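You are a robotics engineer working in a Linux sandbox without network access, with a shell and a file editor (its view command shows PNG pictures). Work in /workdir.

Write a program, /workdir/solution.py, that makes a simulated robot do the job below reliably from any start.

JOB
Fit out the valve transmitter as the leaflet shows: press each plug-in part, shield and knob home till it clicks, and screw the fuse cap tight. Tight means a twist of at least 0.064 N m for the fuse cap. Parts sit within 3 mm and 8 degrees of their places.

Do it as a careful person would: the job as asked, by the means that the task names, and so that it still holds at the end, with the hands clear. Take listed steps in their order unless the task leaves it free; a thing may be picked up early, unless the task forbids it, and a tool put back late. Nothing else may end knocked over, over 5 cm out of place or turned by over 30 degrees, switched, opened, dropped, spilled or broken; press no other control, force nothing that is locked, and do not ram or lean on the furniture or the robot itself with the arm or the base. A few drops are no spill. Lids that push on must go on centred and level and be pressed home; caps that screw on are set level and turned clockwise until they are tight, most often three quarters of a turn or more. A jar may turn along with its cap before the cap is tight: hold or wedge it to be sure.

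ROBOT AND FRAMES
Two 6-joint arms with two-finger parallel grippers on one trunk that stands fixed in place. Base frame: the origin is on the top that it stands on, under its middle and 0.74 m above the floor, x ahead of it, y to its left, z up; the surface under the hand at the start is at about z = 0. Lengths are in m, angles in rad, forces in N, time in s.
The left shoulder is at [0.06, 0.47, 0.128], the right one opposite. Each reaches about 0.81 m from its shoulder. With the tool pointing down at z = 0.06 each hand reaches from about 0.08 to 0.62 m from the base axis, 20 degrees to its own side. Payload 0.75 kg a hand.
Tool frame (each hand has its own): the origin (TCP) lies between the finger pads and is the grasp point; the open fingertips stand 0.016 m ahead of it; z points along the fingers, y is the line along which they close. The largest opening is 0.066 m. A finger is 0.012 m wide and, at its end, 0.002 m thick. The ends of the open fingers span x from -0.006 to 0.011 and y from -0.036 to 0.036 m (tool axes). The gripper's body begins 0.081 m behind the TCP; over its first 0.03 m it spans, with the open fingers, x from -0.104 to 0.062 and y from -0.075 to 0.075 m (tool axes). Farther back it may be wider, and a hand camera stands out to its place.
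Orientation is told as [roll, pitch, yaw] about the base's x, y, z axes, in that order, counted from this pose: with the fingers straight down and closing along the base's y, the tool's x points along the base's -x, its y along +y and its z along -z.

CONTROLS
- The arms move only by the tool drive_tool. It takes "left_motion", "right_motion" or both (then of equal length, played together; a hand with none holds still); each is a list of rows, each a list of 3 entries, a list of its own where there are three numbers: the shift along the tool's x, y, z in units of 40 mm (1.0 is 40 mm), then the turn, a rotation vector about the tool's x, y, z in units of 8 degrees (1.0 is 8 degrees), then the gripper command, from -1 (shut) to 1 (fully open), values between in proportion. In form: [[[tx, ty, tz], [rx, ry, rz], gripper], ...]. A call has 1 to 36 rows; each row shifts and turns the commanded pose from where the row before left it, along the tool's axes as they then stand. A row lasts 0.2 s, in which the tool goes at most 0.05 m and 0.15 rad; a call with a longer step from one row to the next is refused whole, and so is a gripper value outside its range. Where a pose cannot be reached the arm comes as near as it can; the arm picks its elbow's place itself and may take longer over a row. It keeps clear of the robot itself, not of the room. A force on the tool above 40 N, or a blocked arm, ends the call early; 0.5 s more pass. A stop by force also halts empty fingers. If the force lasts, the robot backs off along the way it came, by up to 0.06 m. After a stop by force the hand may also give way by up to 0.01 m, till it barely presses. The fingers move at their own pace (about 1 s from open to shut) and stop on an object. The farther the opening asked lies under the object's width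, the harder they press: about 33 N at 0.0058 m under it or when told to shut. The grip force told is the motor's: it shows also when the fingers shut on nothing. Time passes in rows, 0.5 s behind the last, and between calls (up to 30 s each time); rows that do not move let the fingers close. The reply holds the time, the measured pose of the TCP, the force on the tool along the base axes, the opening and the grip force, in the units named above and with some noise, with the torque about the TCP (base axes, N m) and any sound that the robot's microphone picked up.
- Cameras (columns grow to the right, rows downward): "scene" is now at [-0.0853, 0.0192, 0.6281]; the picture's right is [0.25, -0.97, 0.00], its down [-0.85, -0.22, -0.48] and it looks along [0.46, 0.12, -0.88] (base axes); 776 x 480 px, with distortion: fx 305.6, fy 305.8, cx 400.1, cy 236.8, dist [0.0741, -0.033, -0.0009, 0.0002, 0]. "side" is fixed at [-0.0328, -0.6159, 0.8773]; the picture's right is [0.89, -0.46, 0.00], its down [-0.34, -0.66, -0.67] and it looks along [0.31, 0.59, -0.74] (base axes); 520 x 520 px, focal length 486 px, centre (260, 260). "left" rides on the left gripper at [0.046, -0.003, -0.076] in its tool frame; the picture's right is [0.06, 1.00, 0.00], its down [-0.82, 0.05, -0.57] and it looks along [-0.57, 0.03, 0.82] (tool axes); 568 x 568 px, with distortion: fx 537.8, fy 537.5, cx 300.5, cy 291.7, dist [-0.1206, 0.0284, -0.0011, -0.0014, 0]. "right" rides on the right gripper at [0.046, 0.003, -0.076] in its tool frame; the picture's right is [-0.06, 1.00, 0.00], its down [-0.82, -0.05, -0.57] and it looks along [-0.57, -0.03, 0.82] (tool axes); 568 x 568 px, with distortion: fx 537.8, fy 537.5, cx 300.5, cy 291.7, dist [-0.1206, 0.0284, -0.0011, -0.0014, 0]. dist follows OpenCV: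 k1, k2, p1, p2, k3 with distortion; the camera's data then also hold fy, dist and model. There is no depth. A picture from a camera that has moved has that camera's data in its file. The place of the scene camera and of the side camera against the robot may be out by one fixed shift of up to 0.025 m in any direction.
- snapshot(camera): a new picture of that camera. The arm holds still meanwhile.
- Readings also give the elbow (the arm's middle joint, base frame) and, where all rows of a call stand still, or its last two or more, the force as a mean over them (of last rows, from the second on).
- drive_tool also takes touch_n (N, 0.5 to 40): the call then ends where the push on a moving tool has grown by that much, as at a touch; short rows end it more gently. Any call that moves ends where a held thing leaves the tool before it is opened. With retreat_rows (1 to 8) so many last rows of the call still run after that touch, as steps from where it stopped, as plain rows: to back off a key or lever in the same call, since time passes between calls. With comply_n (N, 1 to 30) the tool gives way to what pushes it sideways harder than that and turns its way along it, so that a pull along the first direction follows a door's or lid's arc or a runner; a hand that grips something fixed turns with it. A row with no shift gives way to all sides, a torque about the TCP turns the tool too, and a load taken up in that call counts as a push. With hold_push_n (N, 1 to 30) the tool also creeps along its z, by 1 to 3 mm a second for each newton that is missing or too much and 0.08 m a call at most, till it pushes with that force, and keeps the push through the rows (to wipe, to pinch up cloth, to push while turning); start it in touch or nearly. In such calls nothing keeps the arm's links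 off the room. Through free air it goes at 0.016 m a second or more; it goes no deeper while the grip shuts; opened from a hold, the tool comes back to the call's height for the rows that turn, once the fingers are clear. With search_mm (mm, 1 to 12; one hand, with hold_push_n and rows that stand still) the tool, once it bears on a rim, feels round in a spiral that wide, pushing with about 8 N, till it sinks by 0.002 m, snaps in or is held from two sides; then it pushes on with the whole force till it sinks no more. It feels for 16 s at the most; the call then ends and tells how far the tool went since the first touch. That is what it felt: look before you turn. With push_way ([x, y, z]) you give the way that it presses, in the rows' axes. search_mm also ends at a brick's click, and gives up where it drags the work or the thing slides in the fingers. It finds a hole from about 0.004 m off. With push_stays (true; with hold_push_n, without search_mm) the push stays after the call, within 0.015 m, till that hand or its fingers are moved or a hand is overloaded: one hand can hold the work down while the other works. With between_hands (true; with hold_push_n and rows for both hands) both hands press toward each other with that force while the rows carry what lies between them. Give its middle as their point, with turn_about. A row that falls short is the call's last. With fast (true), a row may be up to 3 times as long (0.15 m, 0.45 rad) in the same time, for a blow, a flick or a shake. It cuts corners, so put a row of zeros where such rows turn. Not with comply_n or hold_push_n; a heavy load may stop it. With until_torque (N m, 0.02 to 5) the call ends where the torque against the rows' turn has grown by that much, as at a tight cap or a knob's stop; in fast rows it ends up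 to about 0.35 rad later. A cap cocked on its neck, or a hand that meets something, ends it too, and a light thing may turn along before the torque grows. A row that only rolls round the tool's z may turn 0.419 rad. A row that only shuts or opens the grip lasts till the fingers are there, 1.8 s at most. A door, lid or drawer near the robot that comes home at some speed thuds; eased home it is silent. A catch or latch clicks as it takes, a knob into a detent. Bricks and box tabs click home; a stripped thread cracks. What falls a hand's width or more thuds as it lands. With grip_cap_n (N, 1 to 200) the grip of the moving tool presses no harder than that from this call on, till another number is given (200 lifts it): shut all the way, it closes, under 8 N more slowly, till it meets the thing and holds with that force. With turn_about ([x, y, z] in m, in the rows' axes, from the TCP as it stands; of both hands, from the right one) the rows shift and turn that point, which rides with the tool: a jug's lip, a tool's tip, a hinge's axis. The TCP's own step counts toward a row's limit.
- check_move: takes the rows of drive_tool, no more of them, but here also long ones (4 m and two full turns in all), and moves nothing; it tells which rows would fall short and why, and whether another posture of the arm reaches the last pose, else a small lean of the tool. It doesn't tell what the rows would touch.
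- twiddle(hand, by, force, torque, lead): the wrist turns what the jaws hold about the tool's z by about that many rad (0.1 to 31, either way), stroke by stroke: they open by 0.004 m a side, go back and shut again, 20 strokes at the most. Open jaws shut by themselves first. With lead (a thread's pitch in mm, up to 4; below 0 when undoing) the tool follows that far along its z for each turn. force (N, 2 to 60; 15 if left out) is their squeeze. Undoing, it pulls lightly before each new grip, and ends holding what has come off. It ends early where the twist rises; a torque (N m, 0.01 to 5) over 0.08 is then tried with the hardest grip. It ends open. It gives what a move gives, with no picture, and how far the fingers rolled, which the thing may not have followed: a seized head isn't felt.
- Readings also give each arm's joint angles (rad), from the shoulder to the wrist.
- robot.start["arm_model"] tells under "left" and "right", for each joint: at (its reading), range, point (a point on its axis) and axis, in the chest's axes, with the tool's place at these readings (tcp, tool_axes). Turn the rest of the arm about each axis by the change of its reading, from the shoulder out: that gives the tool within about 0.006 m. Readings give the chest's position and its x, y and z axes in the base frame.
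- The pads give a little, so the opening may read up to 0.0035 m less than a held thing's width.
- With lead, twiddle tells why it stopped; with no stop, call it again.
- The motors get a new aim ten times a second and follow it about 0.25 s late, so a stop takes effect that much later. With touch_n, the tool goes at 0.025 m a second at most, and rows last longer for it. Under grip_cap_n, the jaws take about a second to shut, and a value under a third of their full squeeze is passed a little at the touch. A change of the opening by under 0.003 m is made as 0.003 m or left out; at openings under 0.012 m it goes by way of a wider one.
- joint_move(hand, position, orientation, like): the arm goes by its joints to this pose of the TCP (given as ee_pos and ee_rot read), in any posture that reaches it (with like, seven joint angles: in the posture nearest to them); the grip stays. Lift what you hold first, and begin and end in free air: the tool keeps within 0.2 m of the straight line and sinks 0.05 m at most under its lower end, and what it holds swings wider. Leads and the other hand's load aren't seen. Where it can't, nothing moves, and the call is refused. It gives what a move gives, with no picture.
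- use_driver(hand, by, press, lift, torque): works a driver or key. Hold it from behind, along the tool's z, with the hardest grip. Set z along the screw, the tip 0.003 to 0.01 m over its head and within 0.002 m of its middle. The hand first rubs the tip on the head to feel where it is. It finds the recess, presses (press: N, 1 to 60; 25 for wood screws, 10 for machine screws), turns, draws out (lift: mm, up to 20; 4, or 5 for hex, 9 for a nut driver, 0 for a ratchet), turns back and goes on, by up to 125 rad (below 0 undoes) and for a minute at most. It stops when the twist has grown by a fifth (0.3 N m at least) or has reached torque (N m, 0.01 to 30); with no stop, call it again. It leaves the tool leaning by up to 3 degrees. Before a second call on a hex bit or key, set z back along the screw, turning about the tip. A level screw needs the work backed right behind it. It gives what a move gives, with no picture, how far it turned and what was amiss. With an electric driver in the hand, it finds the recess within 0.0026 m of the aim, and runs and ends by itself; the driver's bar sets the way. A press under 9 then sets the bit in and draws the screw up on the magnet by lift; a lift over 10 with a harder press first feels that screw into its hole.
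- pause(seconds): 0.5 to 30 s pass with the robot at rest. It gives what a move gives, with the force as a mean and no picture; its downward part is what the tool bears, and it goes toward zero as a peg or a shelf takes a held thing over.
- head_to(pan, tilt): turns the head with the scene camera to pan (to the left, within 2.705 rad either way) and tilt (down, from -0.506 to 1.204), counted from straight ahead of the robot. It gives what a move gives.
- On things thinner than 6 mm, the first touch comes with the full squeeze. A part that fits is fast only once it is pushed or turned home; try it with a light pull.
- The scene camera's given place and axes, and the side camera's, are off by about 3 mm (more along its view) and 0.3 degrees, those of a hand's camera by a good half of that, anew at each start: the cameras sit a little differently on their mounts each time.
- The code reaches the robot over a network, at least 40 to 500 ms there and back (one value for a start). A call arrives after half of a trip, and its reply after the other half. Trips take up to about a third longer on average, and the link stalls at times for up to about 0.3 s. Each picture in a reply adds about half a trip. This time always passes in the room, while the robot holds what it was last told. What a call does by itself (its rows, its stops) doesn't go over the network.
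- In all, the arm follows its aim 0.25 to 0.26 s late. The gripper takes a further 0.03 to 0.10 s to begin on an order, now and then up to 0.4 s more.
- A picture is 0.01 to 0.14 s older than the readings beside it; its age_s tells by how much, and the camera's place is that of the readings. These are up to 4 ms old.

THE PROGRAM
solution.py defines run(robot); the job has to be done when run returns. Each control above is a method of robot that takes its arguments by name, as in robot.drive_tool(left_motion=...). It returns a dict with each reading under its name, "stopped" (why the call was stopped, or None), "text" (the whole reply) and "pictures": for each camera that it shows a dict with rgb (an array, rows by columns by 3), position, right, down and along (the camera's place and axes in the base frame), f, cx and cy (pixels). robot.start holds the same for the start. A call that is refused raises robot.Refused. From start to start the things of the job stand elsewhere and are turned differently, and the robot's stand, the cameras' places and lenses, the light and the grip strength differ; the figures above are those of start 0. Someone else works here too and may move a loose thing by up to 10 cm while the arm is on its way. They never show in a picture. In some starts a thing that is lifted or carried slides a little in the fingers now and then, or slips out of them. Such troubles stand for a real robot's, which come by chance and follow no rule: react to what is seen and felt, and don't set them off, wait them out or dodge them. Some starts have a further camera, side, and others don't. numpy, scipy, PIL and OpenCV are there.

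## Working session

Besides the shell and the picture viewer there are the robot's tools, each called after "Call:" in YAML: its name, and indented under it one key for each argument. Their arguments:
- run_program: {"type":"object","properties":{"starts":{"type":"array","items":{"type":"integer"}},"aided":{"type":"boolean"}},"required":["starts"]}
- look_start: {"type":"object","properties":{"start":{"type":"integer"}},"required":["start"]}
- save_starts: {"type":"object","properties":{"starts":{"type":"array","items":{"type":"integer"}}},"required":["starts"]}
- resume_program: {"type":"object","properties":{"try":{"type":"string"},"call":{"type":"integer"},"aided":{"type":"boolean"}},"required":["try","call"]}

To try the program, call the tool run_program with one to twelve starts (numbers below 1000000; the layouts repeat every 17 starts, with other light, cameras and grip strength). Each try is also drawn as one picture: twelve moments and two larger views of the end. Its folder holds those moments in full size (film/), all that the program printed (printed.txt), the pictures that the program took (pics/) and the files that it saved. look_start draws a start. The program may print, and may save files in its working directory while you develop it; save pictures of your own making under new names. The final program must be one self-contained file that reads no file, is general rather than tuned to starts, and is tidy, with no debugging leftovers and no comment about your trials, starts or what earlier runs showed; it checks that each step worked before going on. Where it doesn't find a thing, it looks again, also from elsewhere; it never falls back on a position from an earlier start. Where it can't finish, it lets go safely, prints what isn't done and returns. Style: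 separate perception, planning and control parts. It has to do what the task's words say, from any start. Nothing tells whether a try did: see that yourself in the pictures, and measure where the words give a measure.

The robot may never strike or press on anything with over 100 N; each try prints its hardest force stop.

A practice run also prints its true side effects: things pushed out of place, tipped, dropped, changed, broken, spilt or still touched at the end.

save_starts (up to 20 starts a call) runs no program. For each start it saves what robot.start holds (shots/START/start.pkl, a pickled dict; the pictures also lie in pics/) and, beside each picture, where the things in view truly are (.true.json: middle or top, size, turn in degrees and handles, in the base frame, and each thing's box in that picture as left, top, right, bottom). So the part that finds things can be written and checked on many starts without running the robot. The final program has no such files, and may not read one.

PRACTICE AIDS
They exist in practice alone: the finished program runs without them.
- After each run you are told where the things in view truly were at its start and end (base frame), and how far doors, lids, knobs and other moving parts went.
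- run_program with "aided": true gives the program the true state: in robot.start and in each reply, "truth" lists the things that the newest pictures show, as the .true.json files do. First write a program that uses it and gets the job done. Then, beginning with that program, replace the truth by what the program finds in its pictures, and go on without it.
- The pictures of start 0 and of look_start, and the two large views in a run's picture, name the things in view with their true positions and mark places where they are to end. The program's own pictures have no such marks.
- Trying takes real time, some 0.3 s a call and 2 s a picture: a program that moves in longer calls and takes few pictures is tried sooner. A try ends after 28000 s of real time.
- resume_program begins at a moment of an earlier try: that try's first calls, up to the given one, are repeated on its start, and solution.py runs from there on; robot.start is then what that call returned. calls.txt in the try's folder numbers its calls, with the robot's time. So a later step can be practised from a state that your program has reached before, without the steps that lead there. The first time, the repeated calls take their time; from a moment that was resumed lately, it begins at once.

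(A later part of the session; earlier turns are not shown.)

```bash
cd /workdir && cat src/a_geometry.py src/b_robot.py src/r_arm.py
```

```text
"""Fits out the valve transmitter with both arms.

Parts of the program: geometry, descriptions of the robot and of the things,
perception, planning, control, and the job that ties them together.
Lengths are in metres and angles in radians, except in tables marked as mm.
"""
import functools
import itertools
from collections import Counter
from dataclasses import dataclass, replace

import cv2
import numpy as np
from scipy.optimize import least_squares
from scipy.spatial.transform import Rotation

MM = 0.001
DEG = np.pi / 180
X, Y, Z = range(3)
UP = np.array([0.0, 0.0, 1.0])


# ======================================================================
# Geometry: poses are 4 x 4 matrices, and may be stacked
# ======================================================================

def shift(x=0.0, y=0.0, z=0.0):
    x, y, z = np.broadcast_arrays(x, y, z)
    pose = np.tile(np.eye(4), x.shape + (1, 1))
    pose[..., 0, 3], pose[..., 1, 3], pose[..., 2, 3] = x, y, z
    return pose


def spin(axis, angle):
    angle = np.asarray(angle, float)
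    i, j = (axis + 1) % 3, (axis + 2) % 3
    pose = np.tile(np.eye(4), angle.shape + (1, 1))
    pose[..., i, i] = pose[..., j, j] = np.cos(angle)
    pose[..., j, i] = np.sin(angle)
    pose[..., i, j] = -np.sin(angle)
    return pose


def make_pose(axes, place):
    pose = np.eye(4)
    pose[:3, :3], pose[:3, 3] = axes, place
    return pose


def inverse(pose):
    result = np.zeros_like(pose)
    result[..., :3, :3] = np.swapaxes(pose[..., :3, :3], -1, -2)
    result[..., :3, 3:] = -result[..., :3, :3] @ pose[..., :3, 3:]
    result[..., 3, 3] = 1
    return result


def move_points(pose, points):
    """Points (n, 3) carried by a pose, or by each pose of a stack."""
    return points @ np.swapaxes(pose[..., :3, :3], -1, -2) + pose[..., None, :3, 3]


def from_vector(vector):
    """The pose for a shift and a rotation vector, six numbers in all."""
    return make_pose(cv2.Rodrigues(np.array(vector[3:], float))[0], vector[:3])


def to_vector(pose):
    return np.r_[pose[:3, 3], Rotation.from_matrix(pose[:3, :3]).as_rotvec()]


def unit(vector):
    return vector / (np.linalg.norm(vector, axis=-1, keepdims=True) + 1e-12)


def angle_between(a, b):
    return np.arctan2(np.linalg.norm(np.cross(a, b)), np.dot(a, b))


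def aligned(pose, axis, direction, about=None):
    """The pose turned the shortest way until one of its axes lies along a direction."""
    about = pose[:3, 3] if about is None else about
    turn = unit(np.cross(pose[:3, axis], direction)) * angle_between(pose[:3, axis], direction)
    return shift(*about) @ from_vector(np.r_[0, 0, 0, turn]) @ shift(*-about) @ pose


def blend(start, end, share):
    """The pose a share of the straight way from start to end."""
    return start @ from_vector(share * to_vector(inverse(start) @ end))


class Solid:
    """A box, or a cylinder round its own z axis, that the arms keep clear of."""

    def __init__(self, pose, half, is_round=False):
        self.pose, self.half, self.is_round = pose, np.array(half, float), is_round
        self.extent = np.abs(pose[:3, :3]) @ self.half

    @classmethod
    def box(cls, frame, xs, ys, zs):
        bounds = np.array([xs, ys, zs])
        return cls(frame @ shift(*bounds.mean(1)), np.abs(bounds[:, 1] - bounds[:, 0]) / 2)

    @classmethod
    def post(cls, frame, radius, bottom, top):
        return cls(frame @ shift(z=(bottom + top) / 2), (radius, radius, (top - bottom) / 2), True)

    def distance(self, points):
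        """Signed distance of points from the surface."""
        local = np.abs((points - self.pose[:3, 3]) @ self.pose[:3, :3])
        if self.is_round:
            beyond = np.stack([np.hypot(local[..., 0], local[..., 1]), local[..., 2]], -1) - self.half[1:]
        else:
            beyond = local - self.half
        return np.linalg.norm(np.maximum(beyond, 0), axis=-1) + np.minimum(beyond.max(-1), 0)


# ======================================================================
# The robot: kinematics and outline
# ======================================================================

SIDES = ("left", "right")
OTHER_SIDE = {"left": "right", "right": "left"}
SHOULDER = {"left": np.array([0.06, 0.47, 0.128]), "right": np.array([0.06, -0.47, 0.128])}
JOINT_SIGN = {"left": np.array([-1.0, 1, 1, -1, 1, -1]), "right": np.ones(6)}
ELBOW = (0.05955, 0.0, 0.3)
FOREARM = 0.3
HAND = 0.1997
FULL_OPENING = 0.066
FINGERS_DOWN = np.diag([-1.0, 1.0, -1.0, 1.0])
# The wrist is only ever bent one way, so that no path crosses its straight posture.
JOINT_RANGE = {
    "left": np.array([(-1.335, -1.3, 0.3, -3.0, 0.25, -3.0), (1.1, 1.18, 2.95, 3.0, 2.17, 3.0)]),
    "right": np.array([(-1.1, -1.3, 0.3, -3.0, 0.25, -3.0), (1.335, 1.18, 2.95, 3.0, 2.17, 3.0)])}


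class Kinematics:
    """An arm's links; `seating` is how its base is shifted and tilted from where it should be."""

    def __init__(self, side, seating=np.eye(4)):
        self.side = side
        self.base = shift(*SHOULDER[side]) @ seating

    def links(self, q):
        """Poses of the upper arm, the forearm and the tool at joint angles q (..., 6)."""
        upper = self.base @ spin(Z, q[..., 0]) @ spin(Y, q[..., 1])
        fore = upper @ shift(*ELBOW) @ spin(Y, q[..., 2] - np.pi / 2)
        wrist = fore @ shift(x=FOREARM) @ spin(X, q[..., 3]) @ spin(Y, q[..., 4]) @ spin(X, q[..., 5])
        return upper, fore, wrist @ shift(x=HAND) @ spin(Y, np.pi / 2)

    def tool(self, q):
        return self.links(q)[2]

    def joints(self, tool):
        """Joint angles for tool poses; nan where the wrist is out of reach."""
        tool = inverse(self.base) @ tool
        wrist = tool[..., :3, 3] - HAND * tool[..., :3, Z]
        out = np.hypot(wrist[..., X], wrist[..., Y])
        span = np.hypot(out, wrist[..., Z])
        upper, slant = np.hypot(ELBOW[X], ELBOW[Z]), np.arctan2(ELBOW[X], ELBOW[Z])
        with np.errstate(invalid="ignore", divide="ignore"):
            at_shoulder = np.arccos((upper ** 2 + span ** 2 - FOREARM ** 2) / (2 * upper * span))
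            at_elbow = np.arccos((upper ** 2 + FOREARM ** 2 - span ** 2) / (2 * upper * FOREARM))
            waist = np.arctan2(wrist[..., Y], wrist[..., X])
            shoulder = np.pi / 2 - np.arctan2(wrist[..., Z], out) - at_shoulder - slant
            elbow = np.pi - at_elbow + slant
            rest = inverse(spin(Z, waist) @ spin(Y, shoulder + elbow - np.pi / 2)) @ tool @ spin(Y, -np.pi / 2)
            return np.stack([waist, shoulder, elbow, np.arctan2(rest[..., 1, 0], -rest[..., 2, 0]),
                             np.arccos(np.clip(rest[..., 0, 0], -1, 1)),
                             np.arctan2(rest[..., 0, 1], rest[..., 0, 2])], -1)

    def axes(self, q):
        """Direction of each joint's axis, and a point on it."""
        upper, fore, tool = self.links(q)
        wrist = (fore @ shift(x=FOREARM))[:3, 3]
        pitch = (fore @ spin(X, q[3]))[:3, Y]
        axes = np.array([self.base[:3, Z], upper[:3, Y], fore[:3, Y], fore[:3, X], pitch, tool[:3, Z]])
        return axes, np.array([upper[:3, 3], upper[:3, 3], fore[:3, 3], wrist, wrist, wrist])

    def jacobian(self, q, point):
        """Shift of a point on the tool, and the tool's turn, per radian of each joint."""
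        axes, origins = self.axes(q)
        return np.c_[np.cross(axes, point - origins), axes].T

    def gravity_torque(self, q):
        upper, fore, tool = self.links(q)
        axes, origins = self.axes(q)
        links = ((0.79, upper @ (0.02, 0, 0.2, 1), 2), (0.85, fore @ (0.2, 0, 0, 1), 3),
                 (0.75, tool @ (-0.008, 0, -0.105, 1), 6))
        torque = np.zeros(6)
        for mass, centre, carriers in links:
            moments = np.cross(centre[:3] - origins, -9.81 * mass * UP)
            torque[:carriers] += (moments * axes).sum(1)[:carriers]
        return torque


NOMINAL = {side: Kinematics(side) for side in SIDES}


def ball_row(start, end, count, radius):
    return np.c_[np.linspace(start, end, count), np.full(count, radius)]


# A finger's cross-sections in the tool frame (mm): z, least x, most x, thickness.
FINGER = np.array([(16, -6, 11, 2), (12, -6, 11.5, 3.8), (8, -6, 12, 5.5), (4, -6.5, 12.5, 7.3), (0, -7, 13, 9),
                   (-5, -9.5, 14, 11), (-11, -12, 15, 14), (-20, -17, 17, 18), (-30, -22, 22, 22),
                   (-41, -28, 27, 26), (-55, -30, 30, 27), (-70, -30, 30, 27)]) * MM
# Balls (x, y, z, radius) that cover the links, with the clearance they are to keep.
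UPPER_ARM_BALLS = ball_row((0, 0, 0.11), (0, 0, 0.29), 5, 0.052)
FOREARM_BALLS = np.r_[ball_row((0, 0, 0), (0.06, 0, 0), 2, 0.06), ball_row((0.11, 0, 0), (0.3, 0, 0), 6, 0.047)]
GRIPPER_BALLS = np.concatenate([
    ball_row((-0.014, -0.066, -0.087), (-0.014, 0.066, -0.087), 8, 0.019),
    ball_row((0.012, -0.066, -0.087), (0.012, 0.066, -0.087), 8, 0.019),
    ball_row((0.054, 0, -0.085), (0.03, 0, -0.1), 2, 0.02),
    ball_row((-0.093, -0.012, -0.106), (-0.093, 0.012, -0.106), 2, 0.022),
    ball_row((-0.082, 0, -0.124), (-0.05, 0, -0.122), 2, 0.034),
    ball_row((-0.01, 0, -0.12), (0, 0, -0.17), 3, 0.04)])


def finger_balls(opening):
    rows = []
    for z, least, most, thickness in FINGER:
        radius = thickness / 2
        for sign in (-1, 1):
            y = sign * (opening / 2 + radius)
            ends = (least + radius, y, min(z, 0.015)), (most - radius, y, min(z, 0.015))
            rows.append(ball_row(*ends, 3, radius))
    return np.concatenate(rows)


def base_solids(side):
    """An arm's eight-sided foot plate, its turntable, and the girth round that which the robot keeps the hand from."""
    foot = shift(*SHOULDER[side][:2])
    plate = [Solid.box(foot @ spin(Z, k * np.pi / 4), (-0.1035, 0.1035), (-0.043, 0.043), (0, 0.013)) for k in range(4)]
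    return plate + [Solid.post(foot, 0.093, 0, 0.18), Solid.post(foot, 0.108, 0.04, 0.09)]


POLE_SOLIDS = [Solid.post(shift(), 0.06, 0, 0.05), Solid.post(shift(), 0.04, 0, 0.8)]


# ======================================================================
# Control: one arm
# ======================================================================

ROW_SHIFT, ROW_TURN = 0.04, 8 * DEG
MAX_ROWS = 36
# For each joint: torque to the radian, its lag at rest and through friction, and how far these vary between arms.
STIFFNESS = np.array([170.0, 265.0, 250.0, 68.0, 120.0, 18.0])
LAGS = np.array([(0, -3.1, 4.9, 0, 0, 0), (2.6, 8.4, 6.2, 1.8, 3.0, 3.2)]) * 1e-3
LAG_SPREAD = np.array([(1, 1.3, 2.2, 1.5, 1.5, 0.7), (0.6, 1.3, 1.2, 0.9, 0.8, 0.5)]) * 1e-3
STICKING_PER_NM = np.array([0, 1.58, 0.36, 2.0, 0, 0]) * 1e-3
SAG_SHARE = 0.73


class Arm:
    """Moves one arm by its joints, making up for their sag and friction."""

    def __init__(self, robot, side):
        self.robot, self.side = robot, side
        self.nominal = self.kinematics = NOMINAL[side]
        self.offsets = np.zeros(6)
        self.lags, self.lag_doubt = LAGS.copy(), np.diag(LAG_SPREAD.ravel() ** 2)
        self.sounds = []
        self.note(robot.start)
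        self.aim = self.read_pose
        self.grip = 1.0

    def note(self, reply):
        """Takes in the readings of a reply."""
        self.reply = reply
        turn = Rotation.from_euler("xyz", reply[self.side + "_ee_rot"]).as_matrix()
        self.read_pose = make_pose(turn, reply[self.side + "_ee_pos"]) @ FINGERS_DOWN
        self.read_q = self.nominal.joints(self.read_pose)
        self.opening = reply[self.side + "_opening"]
        if reply.get("heard"):
            self.sounds.append(str(reply["heard"]))
            trace("   HEARD", reply["heard"])

    @property
    def q(self):
        return self.read_q + self.offsets

    @property
    def tool(self):
        return self.kinematics.tool(self.q)

    def joint_aim(self, q, heading=0.0, exerted=0.0):
        """The aims under which the arm is at q, with the joints going the ways of heading and exerting torques."""
        weight = self.nominal.gravity_torque(q)
        sticking = self.lags[1] + STICKING_PER_NM * np.abs(weight - exerted)
        return q - self.offsets + self.lags[0] + (exerted - SAG_SHARE * weight) / STIFFNESS + heading * sticking

    def learn_lags(self, aim, heading):
        """Refines the lags from where a slow, free move has left the joints."""
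        effect = np.c_[np.eye(6), np.diag(heading)]
        wobble = 0.004 * np.linalg.inv(self.kinematics.jacobian(self.q, self.tool[:3, 3]))[:, 3:]
        noise = wobble @ wobble.T + np.diag(0.0018 ** 2 + (2 * LAGS[1] * (heading == 0)) ** 2)
        surprise = aim - self.joint_aim(self.q, heading)
        weight = np.linalg.inv(effect @ self.lag_doubt @ effect.T + noise)
        if surprise @ weight @ surprise < 60:
            gain = self.lag_doubt @ effect.T @ weight
            self.lags += (gain @ surprise).reshape(2, 6)
            self.lag_doubt += 0.02 * np.diag(LAG_SPREAD.ravel() ** 2) - gain @ effect @ self.lag_doubt

    def relax(self):
        """Makes the present posture the commanded one."""
        q = self.joint_aim(self.q)
        aim = self.nominal.tool(q)
        angles = Rotation.from_matrix((aim @ FINGERS_DOWN)[:3, :3]).as_euler("xyz")
        try:
            self.note(self.robot.joint_move(hand=self.side, position=aim[:3, 3].tolist(), orientation=angles.tolist(),
                                            like=np.insert(q * JOINT_SIGN[self.side], 2, 0).tolist()))
            self.aim = aim
        except self.robot.Refused as refusal:
            trace("   relax refused", refusal)
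            self.aim = self.read_pose

    def send(self, aims, **options):
        """Plays joint aims, a row each. Returns why the robot stopped early, or None."""
        poses = self.nominal.tool(np.array(aims))
        for first in range(0, len(poses), MAX_ROWS):
            rows = []
            for pose in poses[first:first + MAX_ROWS]:
                step = to_vector(inverse(self.aim) @ pose)
                rows.append([(step[:3] / ROW_SHIFT).tolist(), (step[3:] / ROW_TURN).tolist(), self.grip])
                self.aim = pose
            self.note(self.robot.drive_tool(**{self.side + "_motion": rows}, **options))
            reason = self.reply["stopped"] or ("out of reach" if "out of reach" in self.reply["text"] else None)
            if reason:
                trace("   STOPPED", reason)
                self.relax()
                return reason
        return None

    def paced(self, path, pace):
        """The postures of a path at which the rows end, easing in and out."""
        poses = self.nominal.tool(path)
        steps = inverse(poses[:-1]) @ poses[1:]
        turns = Rotation.from_matrix(steps[:, :3, :3]).magnitude()
        effort = np.max([np.linalg.norm(steps[:, :3, 3], axis=1) / ROW_SHIFT, turns / ROW_TURN * 1.1,
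                         np.abs(np.diff(path, axis=0)).max(1) / 0.17], axis=0)
        done = np.r_[0, np.cumsum(effort + 1e-9)] / pace
        rows = int(np.ceil(done[-1])) + 2
        ease = np.minimum(np.minimum(np.arange(rows) + 1, rows - np.arange(rows)) / 2, 1)
        marks = np.cumsum(ease) / ease.sum() * done[-1]
        return np.array([np.interp(marks, done, column) for column in path.T]).T

    def follow(self, path, pace=0.85, learn=False):
        """Goes along closely spaced postures and comes to rest at the last."""
        postures = self.paced(np.array(path), pace)
        moves = np.diff(np.r_[[self.q], postures], axis=0)
        heading, aims = np.zeros(6), []
        for q, move in zip(postures, moves):
            heading = np.where(np.abs(move) > 1e-4, np.sign(move), heading)
            aims.append(self.joint_aim(q, heading))
        stopped = self.send(aims + [aims[-1], self.joint_aim(postures[-1])])
        if learn and not stopped:
            self.learn_lags(aims[-1], heading)
        return stopped

    def go_straight(self, tool, pace=0.4, learn=False):
        path = straight_line(self.kinematics, self.tool, tool)
        if np.isnan(path).any():
            return "out of reach"
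        return self.follow(path, pace, learn)

    def miss(self, tool, point):
        """How far a point on the tool, given in its frame, is from where it would be at that tool pose; and the turn."""
        error = to_vector(shift(*-point) @ inverse(tool) @ self.tool @ shift(*point))
        return np.r_[tool[:3, :3] @ error[:3], tool[:3, :3] @ error[3:]]

    def settle(self, tool, point=np.zeros(3), tolerance=0.001, tries=5):
        """Nudges the joints until a point on the tool is in place; says whether it got there."""
        goal = self.kinematics.joints(tool)
        for attempt in range(tries + 1):
            miss = self.miss(tool, point)
            trace("   settle", miss * 1e3, (self.q - goal) * 1e3)
            if np.linalg.norm(miss * (1, 1, 0.3, 0.03, 0.03, 0.015)) < tolerance * (1 + 0.1 * attempt):
                return True
            if attempt == tries or np.isnan(goal).any():
                return False
            error = goal - self.q
            heading = np.where(np.abs(error) > np.maximum(0.0011, 0.25 * LAGS[1]), np.sign(error), 0)
            rest, aim = self.joint_aim(goal), self.joint_aim(goal, heading)
            if not self.send([aim, aim, aim, rest]):
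                self.learn_lags(aim, heading)
        return False

    def set_grip(self, opening, **options):
        """Opens or closes the fingers; an opening of 0 grips."""
        self.grip = float(np.clip(2 * opening / FULL_OPENING - 1, -1, 1))
        self.note(self.robot.drive_tool(**{self.side + "_motion": [[[0.0] * 3, [0.0] * 3, self.grip]]}, **options))

    def open_to(self, opening):
        if abs(self.opening - opening) > 0.0015 or self.grip == -1:
            self.set_grip(opening)

    def blend_to(self, aim, rows):
        start = self.nominal.joints(self.aim)
        rows = max(rows, int(np.abs(aim - start).sum() / 0.12) + 1)
        return self.send(list(np.linspace(start, aim, rows + 1)[1:]) + [aim])

    def push(self, tool, point, force, rolling=False):
        """Bears down with a force at a point of the base frame, going towards a tool pose."""
        q = self.kinematics.joints(tool)
        if np.isnan(q).any():
            return "out of reach"
        jacobian = self.kinematics.jacobian(q, point)
        heading = np.clip(np.linalg.solve(jacobian, np.r_[-UP, 0, 0, -rolling]) / 0.3, -1, 1)
        return self.blend_to(self.joint_aim(q, heading, -force * jacobian[Z]), 2)

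    def ease_off(self):
        self.blend_to(self.joint_aim(self.q), 3)
```

```bash
cd /workdir && cat src/t_crew.py src/k_bench.py src/n_views.py
```

```text
# ======================================================================
# Control: moving about and looking
# ======================================================================

TRAVEL_HEIGHT = 0.026


class Trouble(Exception):
    """A step did not work out."""


class Crew:
    """Both arms, with their cameras, at the bench."""

    def __init__(self, robot):
        self.robot = robot
        self.bench = Bench()
        self.arms = {side: Arm(robot, side) for side in SIDES}
        self.last_pictures = {}

    def space(self, side, without=(), height=None, other_q=None):
        """An arm's free space; unless told otherwise it keeps above whatever may lie on the table unseen."""
        arm, other = self.arms[side], self.arms[OTHER_SIDE[side]]
        if height is None:
            height = TRAVEL_HEIGHT if self.bench.surveyed else UNKNOWN_HEIGHT
        return FreeSpace(arm.kinematics, arm.offsets, height, self.bench.solids(without), other.q if other_q is None else other_q)

    def travel(self, side, goal, load=NO_LOAD, without=()):
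        arm = self.arms[side]
        opening = arm.opening
        for _ in range(3):
            space = self.space(side, without)
            start = np.clip(arm.q, space.low + 0.002, space.high - 0.002)
            corners = PathFinder(space, start, goal, arm.opening, load).find()
            if corners is None:
                raise Trouble("no free way for the %s arm" % side)
            stopped = arm.follow(np.concatenate([joint_line(a, b) for a, b in zip(corners, corners[1:])]))
            trace("travel", side, len(corners), stopped, (arm.q - goal) * 1e3)
            if len(load) and arm.opening < opening - 0.004:
                raise Trouble("the %s hand has lost its load" % side)
            if not stopped and np.abs(arm.q - goal).max() < 0.04:
                return
            arm.relax()
        raise Trouble("the %s arm does not get through" % side)

    def park(self, side):
        if joint_distance(self.arms[side].q, PARKED[side]) > 0.15:
            self.travel(side, PARKED[side])

    def snap(self, side):
        arm = self.arms[side]
        picture = Picture(self.robot.snapshot(camera=side)["pictures"][side], side, arm.read_q, arm.opening)
        self.bench.calibration.place(picture)
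        self.bench.note_table_colour(picture)
        self.last_pictures[side] = picture
        return picture

    def tour(self, side, postures):
        """Takes a picture in each of the postures that the arm gets to."""
        pictures = []
        for q in nearest_first(self.arms[side].q, postures):
            try:
                self.park(OTHER_SIDE[side])
                self.travel(side, q)
                self.arms[side].open_to(FULL_OPENING)
                pictures.append(self.snap(side))
            except Trouble:
                continue
        return pictures

    def head_picture(self, pan, tilt):
        self.robot.head_to(pan=pan, tilt=tilt)
        return Picture(self.robot.snapshot(camera="scene")["pictures"]["scene"])

    def find_fixtures(self):
        """Finds the chassis and the leaflet with the head's camera."""
        mounts = {side: inverse(arm.read_pose) @ camera_pose(self.robot.start["pictures"][side])
                  for side, arm in self.arms.items()}
        for side, arm in self.arms.items():
            arm.relax()
            self.park(side)
        for pan, tilt in ((0.04, 0.85), (0.25, 0.95), (-0.2, 0.75), (0.0, 1.05)):
            picture = self.head_picture(pan, tilt)
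            chassis = find_chassis(picture)
            if chassis is None:
                continue
            anchor_head_picture(picture, chassis)
            leaflet = find_leaflet(picture, chassis)
            if leaflet is not None:
                self.bench.calibration, self.bench.leaflet = Calibration(mounts, chassis), leaflet
                return
        raise Trouble("the transmitter and its leaflet are not to be seen")

    def calibrate(self):
        """Looks at the chassis from many sides to learn where the hands really are; gives the pictures."""
        bench, pictures, lacking = self.bench, [], SIDES
        leaflet_from_chassis = inverse(bench.chassis) @ bench.leaflet
        for _ in range(3):
            for side in lacking:
                taken = [PARKED[side]] + [picture.read_q for picture in pictures if picture.side == side]
                self.park(OTHER_SIDE[side])
                views = calibration_views(self.space(side), bench.calibration.mounts[side], bench.chassis, 9, taken)
                pictures += self.tour(side, views)
            agreeing = bench.calibration.learn(pictures)
            trace("calibration", agreeing, to_vector(bench.chassis) * 1e3, bench.calibration.numbers[3:] * 1e3)
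            lacking = [side for side in SIDES if agreeing[side] < 7]
            if not lacking:
                bench.leaflet = bench.chassis @ leaflet_from_chassis
                for side, arm in self.arms.items():
                    arm.offsets, arm.kinematics = bench.calibration.offsets[side], bench.calibration.kinematics[side]
                return pictures
        raise Trouble("the hand cameras do not agree on where the transmitter is")

    def scan(self, points, times, earlier=()):
        """Takes pictures from above until each of the points has been seen so many times."""
        bench, views, sights = self.bench, [], []
        wanted = np.full(len(points), times)
        for picture in earlier:
            wanted -= in_sight(picture, picture.pose[None], points, bench.screens())[0]
        targets = np.unique(np.round(points[:, :2] / 0.08), axis=0) * 0.08
        cameras = np.concatenate([camera_ring((x, y, 0), (0.33,), (0, 20), 4, 6) for x, y in targets])
        for side in SIDES:
            space = self.space(side, (), UNKNOWN_HEIGHT, PARKED[OTHER_SIDE[side]])
            own = cameras[cameras[:, Y, 3] * np.sign(SHOULDER[side][Y]) > -0.05]
            poses, postures = reachable_views(space, bench.calibration.mounts[side], own)
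            views += [(pose, (side, q)) for pose, q in zip(poses, postures)]
            lens = self.last_pictures[side]
            lens.opening = FULL_OPENING
            lens.block_fingers(bench.calibration.mounts[side])
            sights.append(in_sight(lens, poses, points, bench.screens()))
        chosen = covering_views(views, np.concatenate(sights), wanted, 8)
        order = sorted(SIDES, key=lambda side: -joint_distance(self.arms[side].q, PARKED[side]))
        return [picture for side in order for picture in self.tour(side, [q for s, q in chosen if s == side])]

    def look_closely(self, point, direction, screens):
        """A close picture of a point from about a direction, in a list; empty if none can be had."""
        spaces = [self.space(side, (), UNKNOWN_HEIGHT, PARKED[OTHER_SIDE[side]]) for side in SIDES]
        postures = {side: arm.q for side, arm in self.arms.items()}
        view = close_view(spaces, self.bench.calibration.mounts, point, direction, screens, postures)
        return self.tour(view[0], [view[1]]) if view else []

    def examine(self, part):
        """Looks at both ends of a lying part to tell its foot from its top."""
        screens, pictures = self.bench.screens_round(part), []
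        for height, way in ((-0.002, -1), ((part.kind.height + 2) * MM, 1)):
            end = (part.pose @ (0, 0, height, 1))[:3]
            direction = unit(way * part.pose[:3, Z] + (0.8 if part.kind.name == "shield" else 2) * UP)
            pictures += self.look_closely(end, direction, screens)
        if pictures:
            seen = right_way_round(part, pictures, screens)
            trace("PIC", "examine", pictures, [(part.kind.outline, seen.pose), (part.kind.marks, seen.pose)])
            if seen.score < LEAST_SCORE:
                self.bench.lose(part, part.middle)
                return
            part.pose = seen.pose
        part.sure = True

    def search(self, around=None, earlier=()):
        """Looks for the parts that are lacking near a point; without one, takes stock of the whole table afresh."""
        bench = self.bench
        points = bench.open_table(0.02)
        if around is None:
            bench.parts = [part for part in bench.parts if part.posture in ("fitted", "racked")]
            bench.surveyed = False
        else:
            points = points[np.linalg.norm((points - around)[:, :2], axis=1) < 0.17]
        pictures = list(earlier) + self.scan(points, 2, earlier)
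        view = TopView(pictures, points.min(0)[:2] - 0.02, points.max(0)[:2] + 0.02, bench.screens(), bench.is_open)
        for any_posture in (False, True) if earlier else (True,):
            bench.parts += find_parts(view, pictures, bench.screens(), bench.lacking(), bench.parts, any_posture)
        bench.surveyed = True
        trace("search", around, len(pictures), dict(bench.lacking()), [(p.kind.name, p.posture, round(p.score, 2)) for p in bench.loose_parts()])


# ======================================================================
# Perception: what is known of the bench
# ======================================================================

UNKNOWN_HEIGHT = 0.045
# Until the chassis and the leaflet are found, the arms stay out of everywhere that they may be.
UNKNOWN_SOLIDS = [Solid.box(shift(), (0.17, 0.48), (-0.22, 0.25), (0, 0.115)),
                  Solid.box(shift(), (0.46, 0.9), (-0.32, 0.35), (0, 0.14)),
                  Solid.box(shift(), (0.52, 0.9), (-0.32, 0.35), (0, 0.29)),
                  Solid.box(shift(), (-1, 1), (0.585, 0.9), (0, 1)), Solid.box(shift(), (0.68, 1), (-1, 1), (0, 1))]


class Bench:
    def __init__(self):
        self.calibration = None
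        self.leaflet = None
        self.surveyed = False
        self.parts = []
        self.last_seen = []     # near where parts have gone missing
        self.table_colours = dict.fromkeys(SIDES, np.zeros(3))

    @property
    def chassis(self):
        return self.calibration.chassis

    def fixtures(self):
        if self.leaflet is None:
            return list(UNKNOWN_SOLIDS)
        return chassis_solids(self.chassis) + [leaflet_solid(self.leaflet)]

    def loose_parts(self):
        return [part for part in self.parts if part.posture != "fitted"]

    def solids(self, without=()):
        """Everything that is in an arm's way."""
        return self.fixtures() + [solid for part in self.parts if part not in without for solid in part.solids()]

    def screens(self):
        return [(BULK_OUTLINE, self.chassis), (LEAFLET_OUTLINE, self.leaflet)]

    def screens_round(self, part):
        """All that may hide a part."""
        others = [(other.kind.outline, other.pose) for other in self.parts if other is not part]
        return self.screens() + [(CHASSIS_OUTLINE, self.chassis)] + others

    def lose(self, part, near):
        self.parts.remove(part)
        self.last_seen.append(near)

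    def lacking(self):
        """How many parts of each kind have yet to be found."""
        return Counter(PART_COUNTS) - Counter(part.kind.name for part in self.parts)

    def is_open(self, points, margin=0.0):
        """Which points, just over the table, are clear of its fixtures."""
        on_table = (points - self.chassis[:3, 3]) @ self.chassis[:3, :2] / MM
        free = ((on_table > TABLE[0]) & (on_table < TABLE[1])).all(-1)
        in_leaflet = (points - self.leaflet[:3, 3]) @ self.leaflet[:3, :2] / MM
        free &= (in_leaflet[..., X] < 0) | (np.abs(in_leaflet[..., Y]) > LEAFLET_SIZE[1] / 2)
        bulk = [box_solid(self.chassis, corners) for corners in [FOOTPRINT] + RACKS]
        for solid in bulk + POLE_SOLIDS + base_solids("left") + base_solids("right"):
            free &= solid.distance(points) > margin
        return free

    def open_table(self, spacing, margin=0.0):
        """A grid of points just over the table, where there are no fixtures."""
        x, y = np.meshgrid(*[np.arange(low * MM, high * MM, spacing) for low, high in zip(*TABLE)])
        points = move_points(self.chassis, np.c_[x.ravel(), y.ravel(), np.full(x.size, 0.01 - DECK_HEIGHT)])
        return points[self.is_open(points, margin) & (points[:, X] > -0.02)]

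    def note_table_colour(self, picture):
        points = self.open_table(0.012, 0.004) * (1, 1, 0)
        pixels = picture.project(points)
        shows = picture.shows(pixels) & ((points - picture.pose[:3, 3]) @ picture.pose[:3, Z] > 0.03)
        shows[shows] = ~screened(points[shows], picture.pose[:3, 3], self.screens(), 0.003)
        if shows.sum() > 25:
            colours = colour_features(sample_image(picture.rgb, pixels[None, shows])[0])
            self.table_colours[picture.side] = np.median(colours, 0)
        picture.table = self.table_colours[picture.side]


# ======================================================================
# Planning: where to look from
# ======================================================================

def camera_ring(target, distances, tilts, bearings=12, rolls=12):
    """Camera poses that look at a target from above and from all round."""
    grid = np.meshgrid(distances, np.array(tilts) * DEG, np.arange(bearings) * 2 * np.pi / bearings,
                       np.arange(rolls) * 2 * np.pi / rolls)
    distance, tilt, bearing, roll = (column.ravel() for column in grid)
    cameras = shift(*target) @ spin(Z, bearing) @ spin(Y, tilt) @ shift(z=distance) @ spin(X, np.pi) @ spin(Z, roll)
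    return cameras[(tilt > 0) | (bearing == 0)]


def reachable_views(space, mount, cameras):
    """Those cameras that the arm can safely take up, and its postures for them."""
    q = space.kinematics.joints(cameras @ inverse(mount))
    usable = space.joint_room(q) > 0.04
    usable[usable] = space.clearance(q[usable], FULL_OPENING) > 0.015
    return cameras[usable], q[usable]


def nearest_first(start, postures):
    """The postures in an order that makes for a short tour."""
    left, tour = list(postures), []
    while left:
        start = left.pop(int(np.argmin([joint_distance(start, q) for q in left])))
        tour.append(start)
    return tour


def calibration_views(space, mount, chassis, count, taken):
    """Views of the chassis in postures that differ as much as may be."""
    rings = [camera_ring((chassis @ (0, y, 0, 1))[:3], (0.2, 0.26), (15, 35, 50)) for y in (-0.04, 0.04)]
    postures = reachable_views(space, mount, np.concatenate(rings))[1]
    chosen = list(taken)
    for _ in range(min(count, len(postures))):
        unlike = np.linalg.norm((postures[:, None] - chosen) * (2, 1, 1, 1, 1, 0.7), axis=2).min(1)
        chosen.append(postures[unlike.argmax()])
    return chosen[len(taken):]


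def in_sight(picture, cameras, points, screens):
    """For each camera pose, which points it would show well; the picture lends its lens and finger mask."""
    seen = move_points(inverse(cameras), points)
    pixels = picture.pixels(seen)
    shows = seen[..., Z] > 0.05
    for step in ((0, 0), (-22, 0), (22, 0), (0, 22), (0, -22)):
        shows &= picture.shows(pixels + step)
    eyes = cameras[:, :3, 3]
    shows &= unit(eyes[:, None] - points)[..., Z] > np.cos(42 * DEG)
    for row, eye in zip(shows, eyes):
        row[row] = ~screened(points[row], eye, screens, 6 * MM)
    return shows


def covering_views(views, sights, wanted, least_gain):
    """Picks views, (camera, item) pairs, until each point is in sight as often as wanted, as far as that goes."""
    wanted, sights, chosen = wanted.copy(), sights.copy(), []
    eyes = np.array([camera[:3, 3] for camera, _ in views])
    while len(views):
        gain = sights @ np.maximum(wanted, 0) ** 2
        best = gain.argmax()
        if gain[best] < least_gain:
            break
        chosen.append(views[best][1])
        wanted -= sights[best]
        sights[np.linalg.norm(eyes - eyes[best], axis=1) < 0.07] &= ~sights[best]
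    return chosen


def close_view(spaces, mounts, point, direction, screens, postures):
    """The side and posture for a close look at a point, as nearly as may be from a direction; None if there is none."""
    cameras = camera_ring(point, (0.13, 0.18), (10, 25, 40, 55), 16)
    facing = unit(cameras[:, :3, 3] - point) @ direction
    cameras = cameras[facing > 0.3]
    eyes = np.unique(cameras[:, :3, 3].round(6), axis=0)
    hidden = np.array([eye for eye in eyes if screened(point[None], eye, screens, 0.004)[0]]).reshape(-1, 3)
    cameras = cameras[np.linalg.norm(cameras[:, None, :3, 3] - hidden, axis=2).min(1, initial=1) > 0.001]
    options = []
    for space in spaces:
        for camera, q in zip(*reachable_views(space, mounts[space.side], cameras)):
            ray = camera[:3, 3] - point
            merit = unit(ray) @ direction - 2 * np.linalg.norm(ray) - 0.03 * joint_distance(q, postures[space.side])
            options.append((merit, space.side, q))
    return max(options, key=lambda option: option[0])[1:] if options else None


def view_before_grasp(space, mount, tool, rise, point, least_opening):
    """A posture near a grasp from which the hand's camera sees a point, and how far the fingers may open there."""
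    steps = [(rise, 0), (rise, 0.03), (0.02, 0.04), (0.02, 0.07), (0.005, 0.06), (rise + 0.03, 0.05)]
    tools = np.array([shift(z=up) @ tool @ shift(z=-back) for up, back in steps])
    seen = unit(move_points(inverse(tools @ mount), point[None])[:, 0])
    q = space.kinematics.joints(tools)
    for least_facing, opening in itertools.product(np.cos([17 * DEG, 25 * DEG]), (FULL_OPENING, least_opening)):
        usable = (seen[:, Z] > least_facing) & (space.joint_room(q) > 0.02) & (space.clearance(q, opening) > 0.006)
        if usable.any():
            return q[usable.argmax()], opening
    return q[0], least_opening
```

```bash
cd /workdir && cat src/o_grasps.py src/p_routes.py
```

```text
# ======================================================================
# Planning: how to hold a part
# ======================================================================

FINGER_CORNERS = np.array([(x, 0, z) for z, least, most, _ in FINGER for x in (least, most)])
LEAST_GAP = 0.0008
LEAST_RISE = 0.036


def pad_points(step=0.001, border=0.0015):
    """Points on the part of a finger's face that can be relied on to hold."""
    heights = np.arange(FINGER[0, 0] - border, -0.012, -step)
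    least, most = (np.interp(-heights, -FINGER[:, 0], FINGER[:, column]) for column in (1, 2))
    return np.array([(x, 0, z) for z, a, b in zip(heights, least, most) for x in np.arange(a + border, b - border, step)])


PAD = pad_points()


@dataclass
class Grasps:
    """Ways to hold a kind of part: tool poses in its frame, the width held and how badly each one holds."""
    poses: np.ndarray
    widths: np.ndarray
    costs: np.ndarray
    press_costs: np.ndarray     # how badly it suits pressing the part home


def hold_costs(kind, across, poses):
    """How badly the pads hold in each tool pose, and how far they are off the axis; across is the half width there."""
    bottom, top, _ = HOLDS[kind.name]
    pads = move_points(poses, PAD) / MM
    touch = (np.abs(pads[..., X]) < (1.0 if kind.is_round else across - 1)) & (pads[..., Z] > bottom) & (pads[..., Z] < top)
    count = touch.sum(1) + 1e-9
    centre = (pads * touch[..., None]).sum(1) / count[:, None]
    lever = (np.linalg.norm(pads - centre[:, None], axis=2) * touch).sum(1) / count
    costs = 6 / np.clip(lever, 0.1, 4.5) + 0.02 * np.abs(centre[:, Z] - 0.6 * kind.height)
    return np.where(lever > 1.2, costs, np.inf), np.abs(centre[:, X])


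@functools.cache
def grasps_of(name):
    """For each tilt of the tool and each height on the part, the best hold, and the best that spares a table under it."""
    kind, rows = KINDS[name], []
    heights = np.arange(-12, kind.height + 14, max(2.5, kind.height / 10))
    x, z = np.meshgrid(np.arange(-18, 18.1), heights)
    for way, width in enumerate(HOLDS[name][2][:1 if kind.half[X] == kind.half[Y] else 2]):
        for tilt in np.arange(-145, 146, 5) * DEG:
            poses = shift(x.ravel() * MM, 0, z.ravel() * MM) @ spin(Y, tilt) @ FINGERS_DOWN
            costs, off_axis = hold_costs(kind, kind.half[way], poses)
            merits = (costs + 0.25 * off_axis).reshape(x.shape)
            beyond = (-np.sign(tilt + 1e-9) * move_points(poses, FINGER_CORNERS)[..., X] / MM).max(1)
            sparing = np.where(beyond.reshape(x.shape) < kind.half[way] - 1.5, merits, np.inf)
            chosen = {row * x.shape[1] + table[row].argmin() for table in (merits, sparing)
                      for row in range(len(heights)) if table[row].min() < 5.5}
            rows += [(spin(Z, way * np.pi / 2) @ poses[i], width * MM, costs[i] + 0.1 * off_axis[i],
                      0.15 * off_axis[i] + 0.3 * (tilt / (60 * DEG)) ** 2) for i in sorted(chosen)]
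    return Grasps(*(np.array(column) for column in zip(*rows)))


def like_turns(kind, finely=False):
    """The turns about its axis that leave a part looking the same."""
    count = (48 if finely else 24) if kind.is_round else 4 if kind.half[X] == kind.half[Y] else 2
    return spin(Z, np.arange(count) * 2 * np.pi / count)


@dataclass(eq=False)
class Place:
    """Somewhere that a part is, or may be put."""
    pose: np.ndarray
    posture: str
    lift: float = 0.0           # how far the part has to rise to be free
    lowest: float = -1.0        # the least height on the part that the fingers may reach down to
    cost: float = 0.0
    slant: float = 0.1          # how far from level the fingers may close
    seat: Seat = None


@dataclass
class Stance:
    """An arm at a part: the part's pose, turned about its axis to suit, and how to come and go."""
    pose: np.ndarray
    opening: float
    rise: float


class Access:
    """For each grasp, what it costs one arm to be at a part in some place; hopeful until `check` is called."""

    def __init__(self, space, kind, place, grasps, setbacks=()):
        self.space, self.grasps, self.checked = space, grasps, False
        self.turned = place.pose @ like_turns(kind, place.posture == "lying")
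        closing, pointing = (grasps.poses[:, :3, axis] @ self.turned[:, Z, :3].T for axis in (Y, Z))
        corners = move_points(grasps.poses, FINGER_CORNERS)
        usable = (np.abs(closing) < place.slant) & (pointing < 0.05) & (corners[..., Z].min(1) > place.lowest)[:, None]
        self.grasp, self.turn = np.nonzero(usable)
        tools = self.turned[self.turn] @ grasps.poses[self.grasp]
        top = max(solid.pose[Z, 3] + solid.extent[Z] for solid in part_solids(kind, place.pose))
        tips = move_points(tools, FINGER_CORNERS[:6])[..., Z].min(1, initial=np.inf)
        self.rises = np.maximum(top - tips + 0.012, max(place.lift + 0.016, LEAST_RISE))
        self.q = space.kinematics.joints(tools)
        room = np.minimum(space.joint_room(self.q), space.joint_room(space.kinematics.joints(shift(z=self.rises) @ tools)))
        q = np.nan_to_num(self.q, nan=1.0)
        costs = 0.1 / np.maximum(room, 1e-3) + 8 * closing[usable] ** 2 + 0.15 * q[:, 3] ** 2 + 0.03 * q[:, 5] ** 2
        costs += 0.3 / np.maximum(q[:, 2] - 0.2, 0.05) ** 2
        for side, tool in setbacks:
            unlike = np.linalg.norm((tools - tool)[:, :3] * (3, 3, 3, 25), axis=(1, 2))
            costs += 5 * (side == space.side) * np.exp(-unlike ** 2)
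        self.choices = np.where(room > 0.025, costs, np.inf)
        self.openings = np.zeros(len(costs))
        self.costs = self.least(self.choices + 0.6)

    def least(self, choices):
        costs = np.full(len(self.grasps.costs), np.inf)
        np.minimum.at(costs, self.grasp, choices)
        return costs

    def check(self, wanted=None):
        """Takes in how near the hand comes to other things; grasps that are not wanted are given up."""
        left = np.isfinite(self.choices) & (True if wanted is None else wanted[self.grasp])
        tightness = np.full(len(left), np.inf)
        widths = self.grasps.widths[self.grasp]
        for width, (spare, penalty) in itertools.product(np.unique(widths), ((0.016, 0), (0.008, 1), (0.005, 3))):
            index = np.flatnonzero(left & (widths == width))
            gap, tip_gap = self.space.gaps(self.q[index], width + spare)
            cost = np.where((gap > LEAST_GAP) & (tip_gap > LEAST_GAP), penalty + 0.008 / np.maximum(gap, 1e-4), np.inf)
            self.openings[index[cost < tightness[index]]] = width + spare
            tightness[index] = np.minimum(tightness[index], cost)
            left[index] = (cost > penalty + 2.5) & (gap > -0.006) & (tip_gap > -0.003)
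        self.choices = self.choices + tightness
        self.costs, self.checked = self.least(self.choices), True

    def stance(self, grasp):
        best = np.where(self.grasp == grasp, self.choices, np.inf).argmin()
        return Stance(self.turned[self.turn[best]], self.openings[best], self.rises[best])


# ======================================================================
# Planning: which part to move, with which hand, and where to
# ======================================================================

PARKED = {"left": np.array([0.0, -0.35, 1.55, 0, 1.7, 0]), "right": np.array([-0.3, -0.35, 1.55, 0, 1.7, 0])}
MOVE_COST = 7.0
AWKWARD = 9.0
STANDS_ALONE = ("shield", "cooler", "fuse cap", "knob")


@dataclass
class Move:
    """One part taken up by one arm and put down again; cost is that of its whole way to its seat."""
    part: Part
    side: str
    grasp: np.ndarray
    width: float
    start: Stance
    place: Place
    end: Stance
    cost: float


class Planner:
    def __init__(self, bench):
        self.bench = bench
        self.setbacks = []      # (side, tool pose) pairs at which something went wrong

    def spaces(self, without=(), filled=()):
        """Each arm's free space, leaving out some parts, and as it will be once some seats are filled."""
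        calibration = self.bench.calibration
        solids = self.bench.solids(without)
        solids += [solid for seat in filled for solid in part_solids(KINDS[seat.kind], seat.pose(self.bench.chassis))]
        return [FreeSpace(calibration.kinematics[side], calibration.offsets[side], 0.0, solids, PARKED[OTHER_SIDE[side]])
                for side in SIDES]

    def accesses(self, spaces, kind, place):
        return [Access(space, kind, place, grasps_of(kind.name), self.setbacks) for space in spaces]

    def seat_place(self, seat):
        lowest = seat.depth + 0.002 if KINDS[seat.kind].pins or seat.kind == "fuse" else 0.002
        return Place(seat.pose(self.bench.chassis), "fitted", seat.lift, lowest, seat=seat)

    @staticmethod
    def present_place(part):
        return Place(part.pose, part.posture, 0.016 * (part.posture == "racked"), slant=0.55)

    def free_spots(self, part, count=9):
        """Well spread spots on the table with room all round."""
        bench = self.bench
        points = bench.open_table(0.02)
        solids = bench.solids([part]) + POLE_SOLIDS + base_solids("left") + base_solids("right")
        room = np.min([solid.distance(points) for solid in solids], axis=0) - (part.kind.height / 2 + part.kind.pins) * MM
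        reach = np.min([np.linalg.norm((points - SHOULDER[side])[:, :2], axis=1) for side in SIDES], axis=0)
        merit = np.minimum(room, 0.05) - 0.1 * np.abs(reach - 0.33)
        merit[(room < 0.015) | (points[:, X] < 0.1) | (np.abs(points[:, Y]) > 0.53)] = -1
        spots = []
        while len(spots) < count and merit.max() > -1:
            spots.append(points[merit.argmax()] * (1, 1, 0))
            merit[np.linalg.norm((points - spots[-1])[:, :2], axis=1) < 0.11] = -1
        return spots

    def resting_places(self, part):
        """Where a part can be put down to be taken up in another way."""
        kind, bench, places = part.kind, self.bench, []
        for spot in self.free_spots(part):
            places += [Place(shift(*spot) @ spin(Z, turn) @ resting_pose(kind, "lying"), "lying", cost=0.5)
                       for turn in np.arange(12) * 30 * DEG]
            if kind.name in STANDS_ALONE:
                places.append(Place(shift(*spot), "standing", cost=0.5))
        others = [other for other in bench.parts if other is not part]
        for x, y, rim in RACK_HOLES.get(kind.name, ()):
            pose = bench.chassis @ shift(x * MM, y * MM, (RACK_FLOOR + kind.pins) * MM)
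            if all(other.solids()[0].distance(pose[:3, 3]) > max(kind.half) * MM + 0.008 for other in others):
                depth = (rim - RACK_FLOOR) * MM
                turns = [0] if kind.is_round else np.arange(0, 360 / len(like_turns(kind)), 15) * DEG
                places += [Place(pose @ spin(Z, turn), "racked", depth, depth + (2 - kind.pins) * MM, 1.5) for turn in turns]
        return places

    def route(self, part, seat, places=(), filled=None):
        """The first move on the best way to a seat, if need be by way of the places; None if there is no way.

        With `filled`, the seats that will be taken by then, the part only goes to one of the places for now.
        """
        kind, grasps, spaces = part.kind, grasps_of(part.kind.name), self.spaces([part])
        goal = self.seat_place(seat)
        source = self.accesses(spaces, kind, self.present_place(part))
        stops = [self.accesses(spaces if filled is None else self.spaces([part], filled), kind, goal)]
        stops += [self.accesses(spaces, kind, place) for place in places]
        places = [goal, *places]
        for own, final in zip(source, stops[0]):
            own.check(np.isfinite(final.costs) if len(places) == 1 else None)
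            final.check(np.isfinite(own.costs) if len(places) == 1 else None)
        taking = np.array([access.costs for access in source]) + grasps.costs + MOVE_COST
        while True:
            at = np.array([[access.costs for access in stop] for stop in stops])
            extra = np.array([place.cost for place in places])
            onward = np.r_[0, np.full(len(places) - 1, np.inf)]
            putting = at + np.where(np.arange(len(places))[:, None, None] == 0, grasps.press_costs, 0)
            for _ in range(3):
                holding = (putting + onward[:, None, None]).min(0)
                onward[1:] = ((at + grasps.costs + holding).min((1, 2)) + MOVE_COST + extra)[1:]
            ending = putting + onward[:, None, None]
            first = taking + ending[(filled is not None):].min(0, initial=np.inf)
            if not np.isfinite(first.min()):
                return None
            arm, grasp = np.unravel_index(first.argmin(), first.shape)
            legs = [((filled is not None) + ending[(filled is not None):, arm, grasp].argmin(), arm, grasp)]
            used = [stops[legs[0][0]][arm]]
            while legs[-1][0] != 0 and len(legs) < 5:
                stop = legs[-1][0]
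                next_arm, next_grasp = np.unravel_index((at[stop] + grasps.costs + ending.min(0)).argmin(), first.shape)
                legs.append((ending[:, next_arm, next_grasp].argmin(), next_arm, next_grasp))
                used += [stops[stop][next_arm], stops[legs[-1][0]][next_arm]]
            unchecked = [access for access in used if not access.checked]
            if not unchecked:
                return Move(part, SIDES[arm], grasps.poses[grasp], grasps.widths[grasp], source[arm].stance(grasp),
                            places[legs[0][0]], used[0].stance(grasp), first.min())
            for access in set(unchecked):
                access.check()

    def redirect(self, move, grasp, places):
        """The move as it has to be if the part is really held in this grasp, to the best of the places; or None."""
        grasps = Grasps(grasp[None], np.array([move.width]), np.zeros(1), np.zeros(1))
        space = self.spaces([move.part])[SIDES.index(move.side)]
        options = [(Access(space, move.part.kind, place, grasps, self.setbacks), place) for place in places]
        for access, _ in options:
            access.check()
        access, place = min(options, key=lambda option: option[0].costs[0] + option[1].cost)
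        return replace(move, grasp=grasp, place=place, end=access.stance(0)) if np.isfinite(access.costs[0]) else None

    def pick_cost(self, part, without=(), filled=()):
        """How awkward it is at best to take a part up."""
        accesses = self.accesses(self.spaces([part, *without], filled), part.kind, self.present_place(part))
        for access in accesses:
            access.check()
        return min((access.costs + access.grasps.costs).min() for access in accesses)

    def put_aside(self, part, open_seats):
        """A move that takes a part to somewhere from where it can be fitted when its turn comes."""
        turn = next(index for index, seat in enumerate(open_seats) if seat.kind == part.kind.name)
        return self.route(part, open_seats[turn], self.resting_places(part), open_seats[:turn])

    def make_room(self, part, open_seats):
        """A move that takes away a neighbour which keeps the hand from a part."""
        others = [other for other in self.bench.loose_parts() if other is not part]
        others.sort(key=lambda other: other.solids()[0].distance(part.middle))
        for count in range(1, 4):
            if self.pick_cost(part, others[:count]) < 2 * AWKWARD:
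                return next(filter(None, (self.put_aside(other, open_seats) for other in others[:count][::-1])), None)
        return None

    def rescue(self, move, open_seats):
        """A move that takes a part away before the given move would shut it in."""
        for part in self.bench.loose_parts():
            if part is not move.part and np.linalg.norm((part.middle - move.end.pose[:3, 3])[:2]) < 0.2:
                later = self.pick_cost(part, [move.part], open_seats[:1])
                if later > AWKWARD and self.pick_cost(part) < later - 3:
                    rescue = self.put_aside(part, open_seats)
                    if rescue:
                        return rescue
        return None

    def next_move(self, open_seats):
        """The next move towards filling the first of the open seats; None if there is none."""
        seat = open_seats[0]
        parts = [part for part in self.bench.loose_parts() if part.kind.name == seat.kind]
        moves = [self.route(part, seat) for part in parts]
        if min((move.cost for move in moves if move), default=np.inf) > 2 * MOVE_COST + AWKWARD:
            moves = [self.route(part, seat, self.resting_places(part)) for part in parts]
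        move = min(filter(None, moves), key=lambda candidate: candidate.cost, default=None)
        if move is None:
            return next(filter(None, (self.make_room(part, open_seats) for part in parts)), None)
        return move.place.seat and self.rescue(move, open_seats) or move
```

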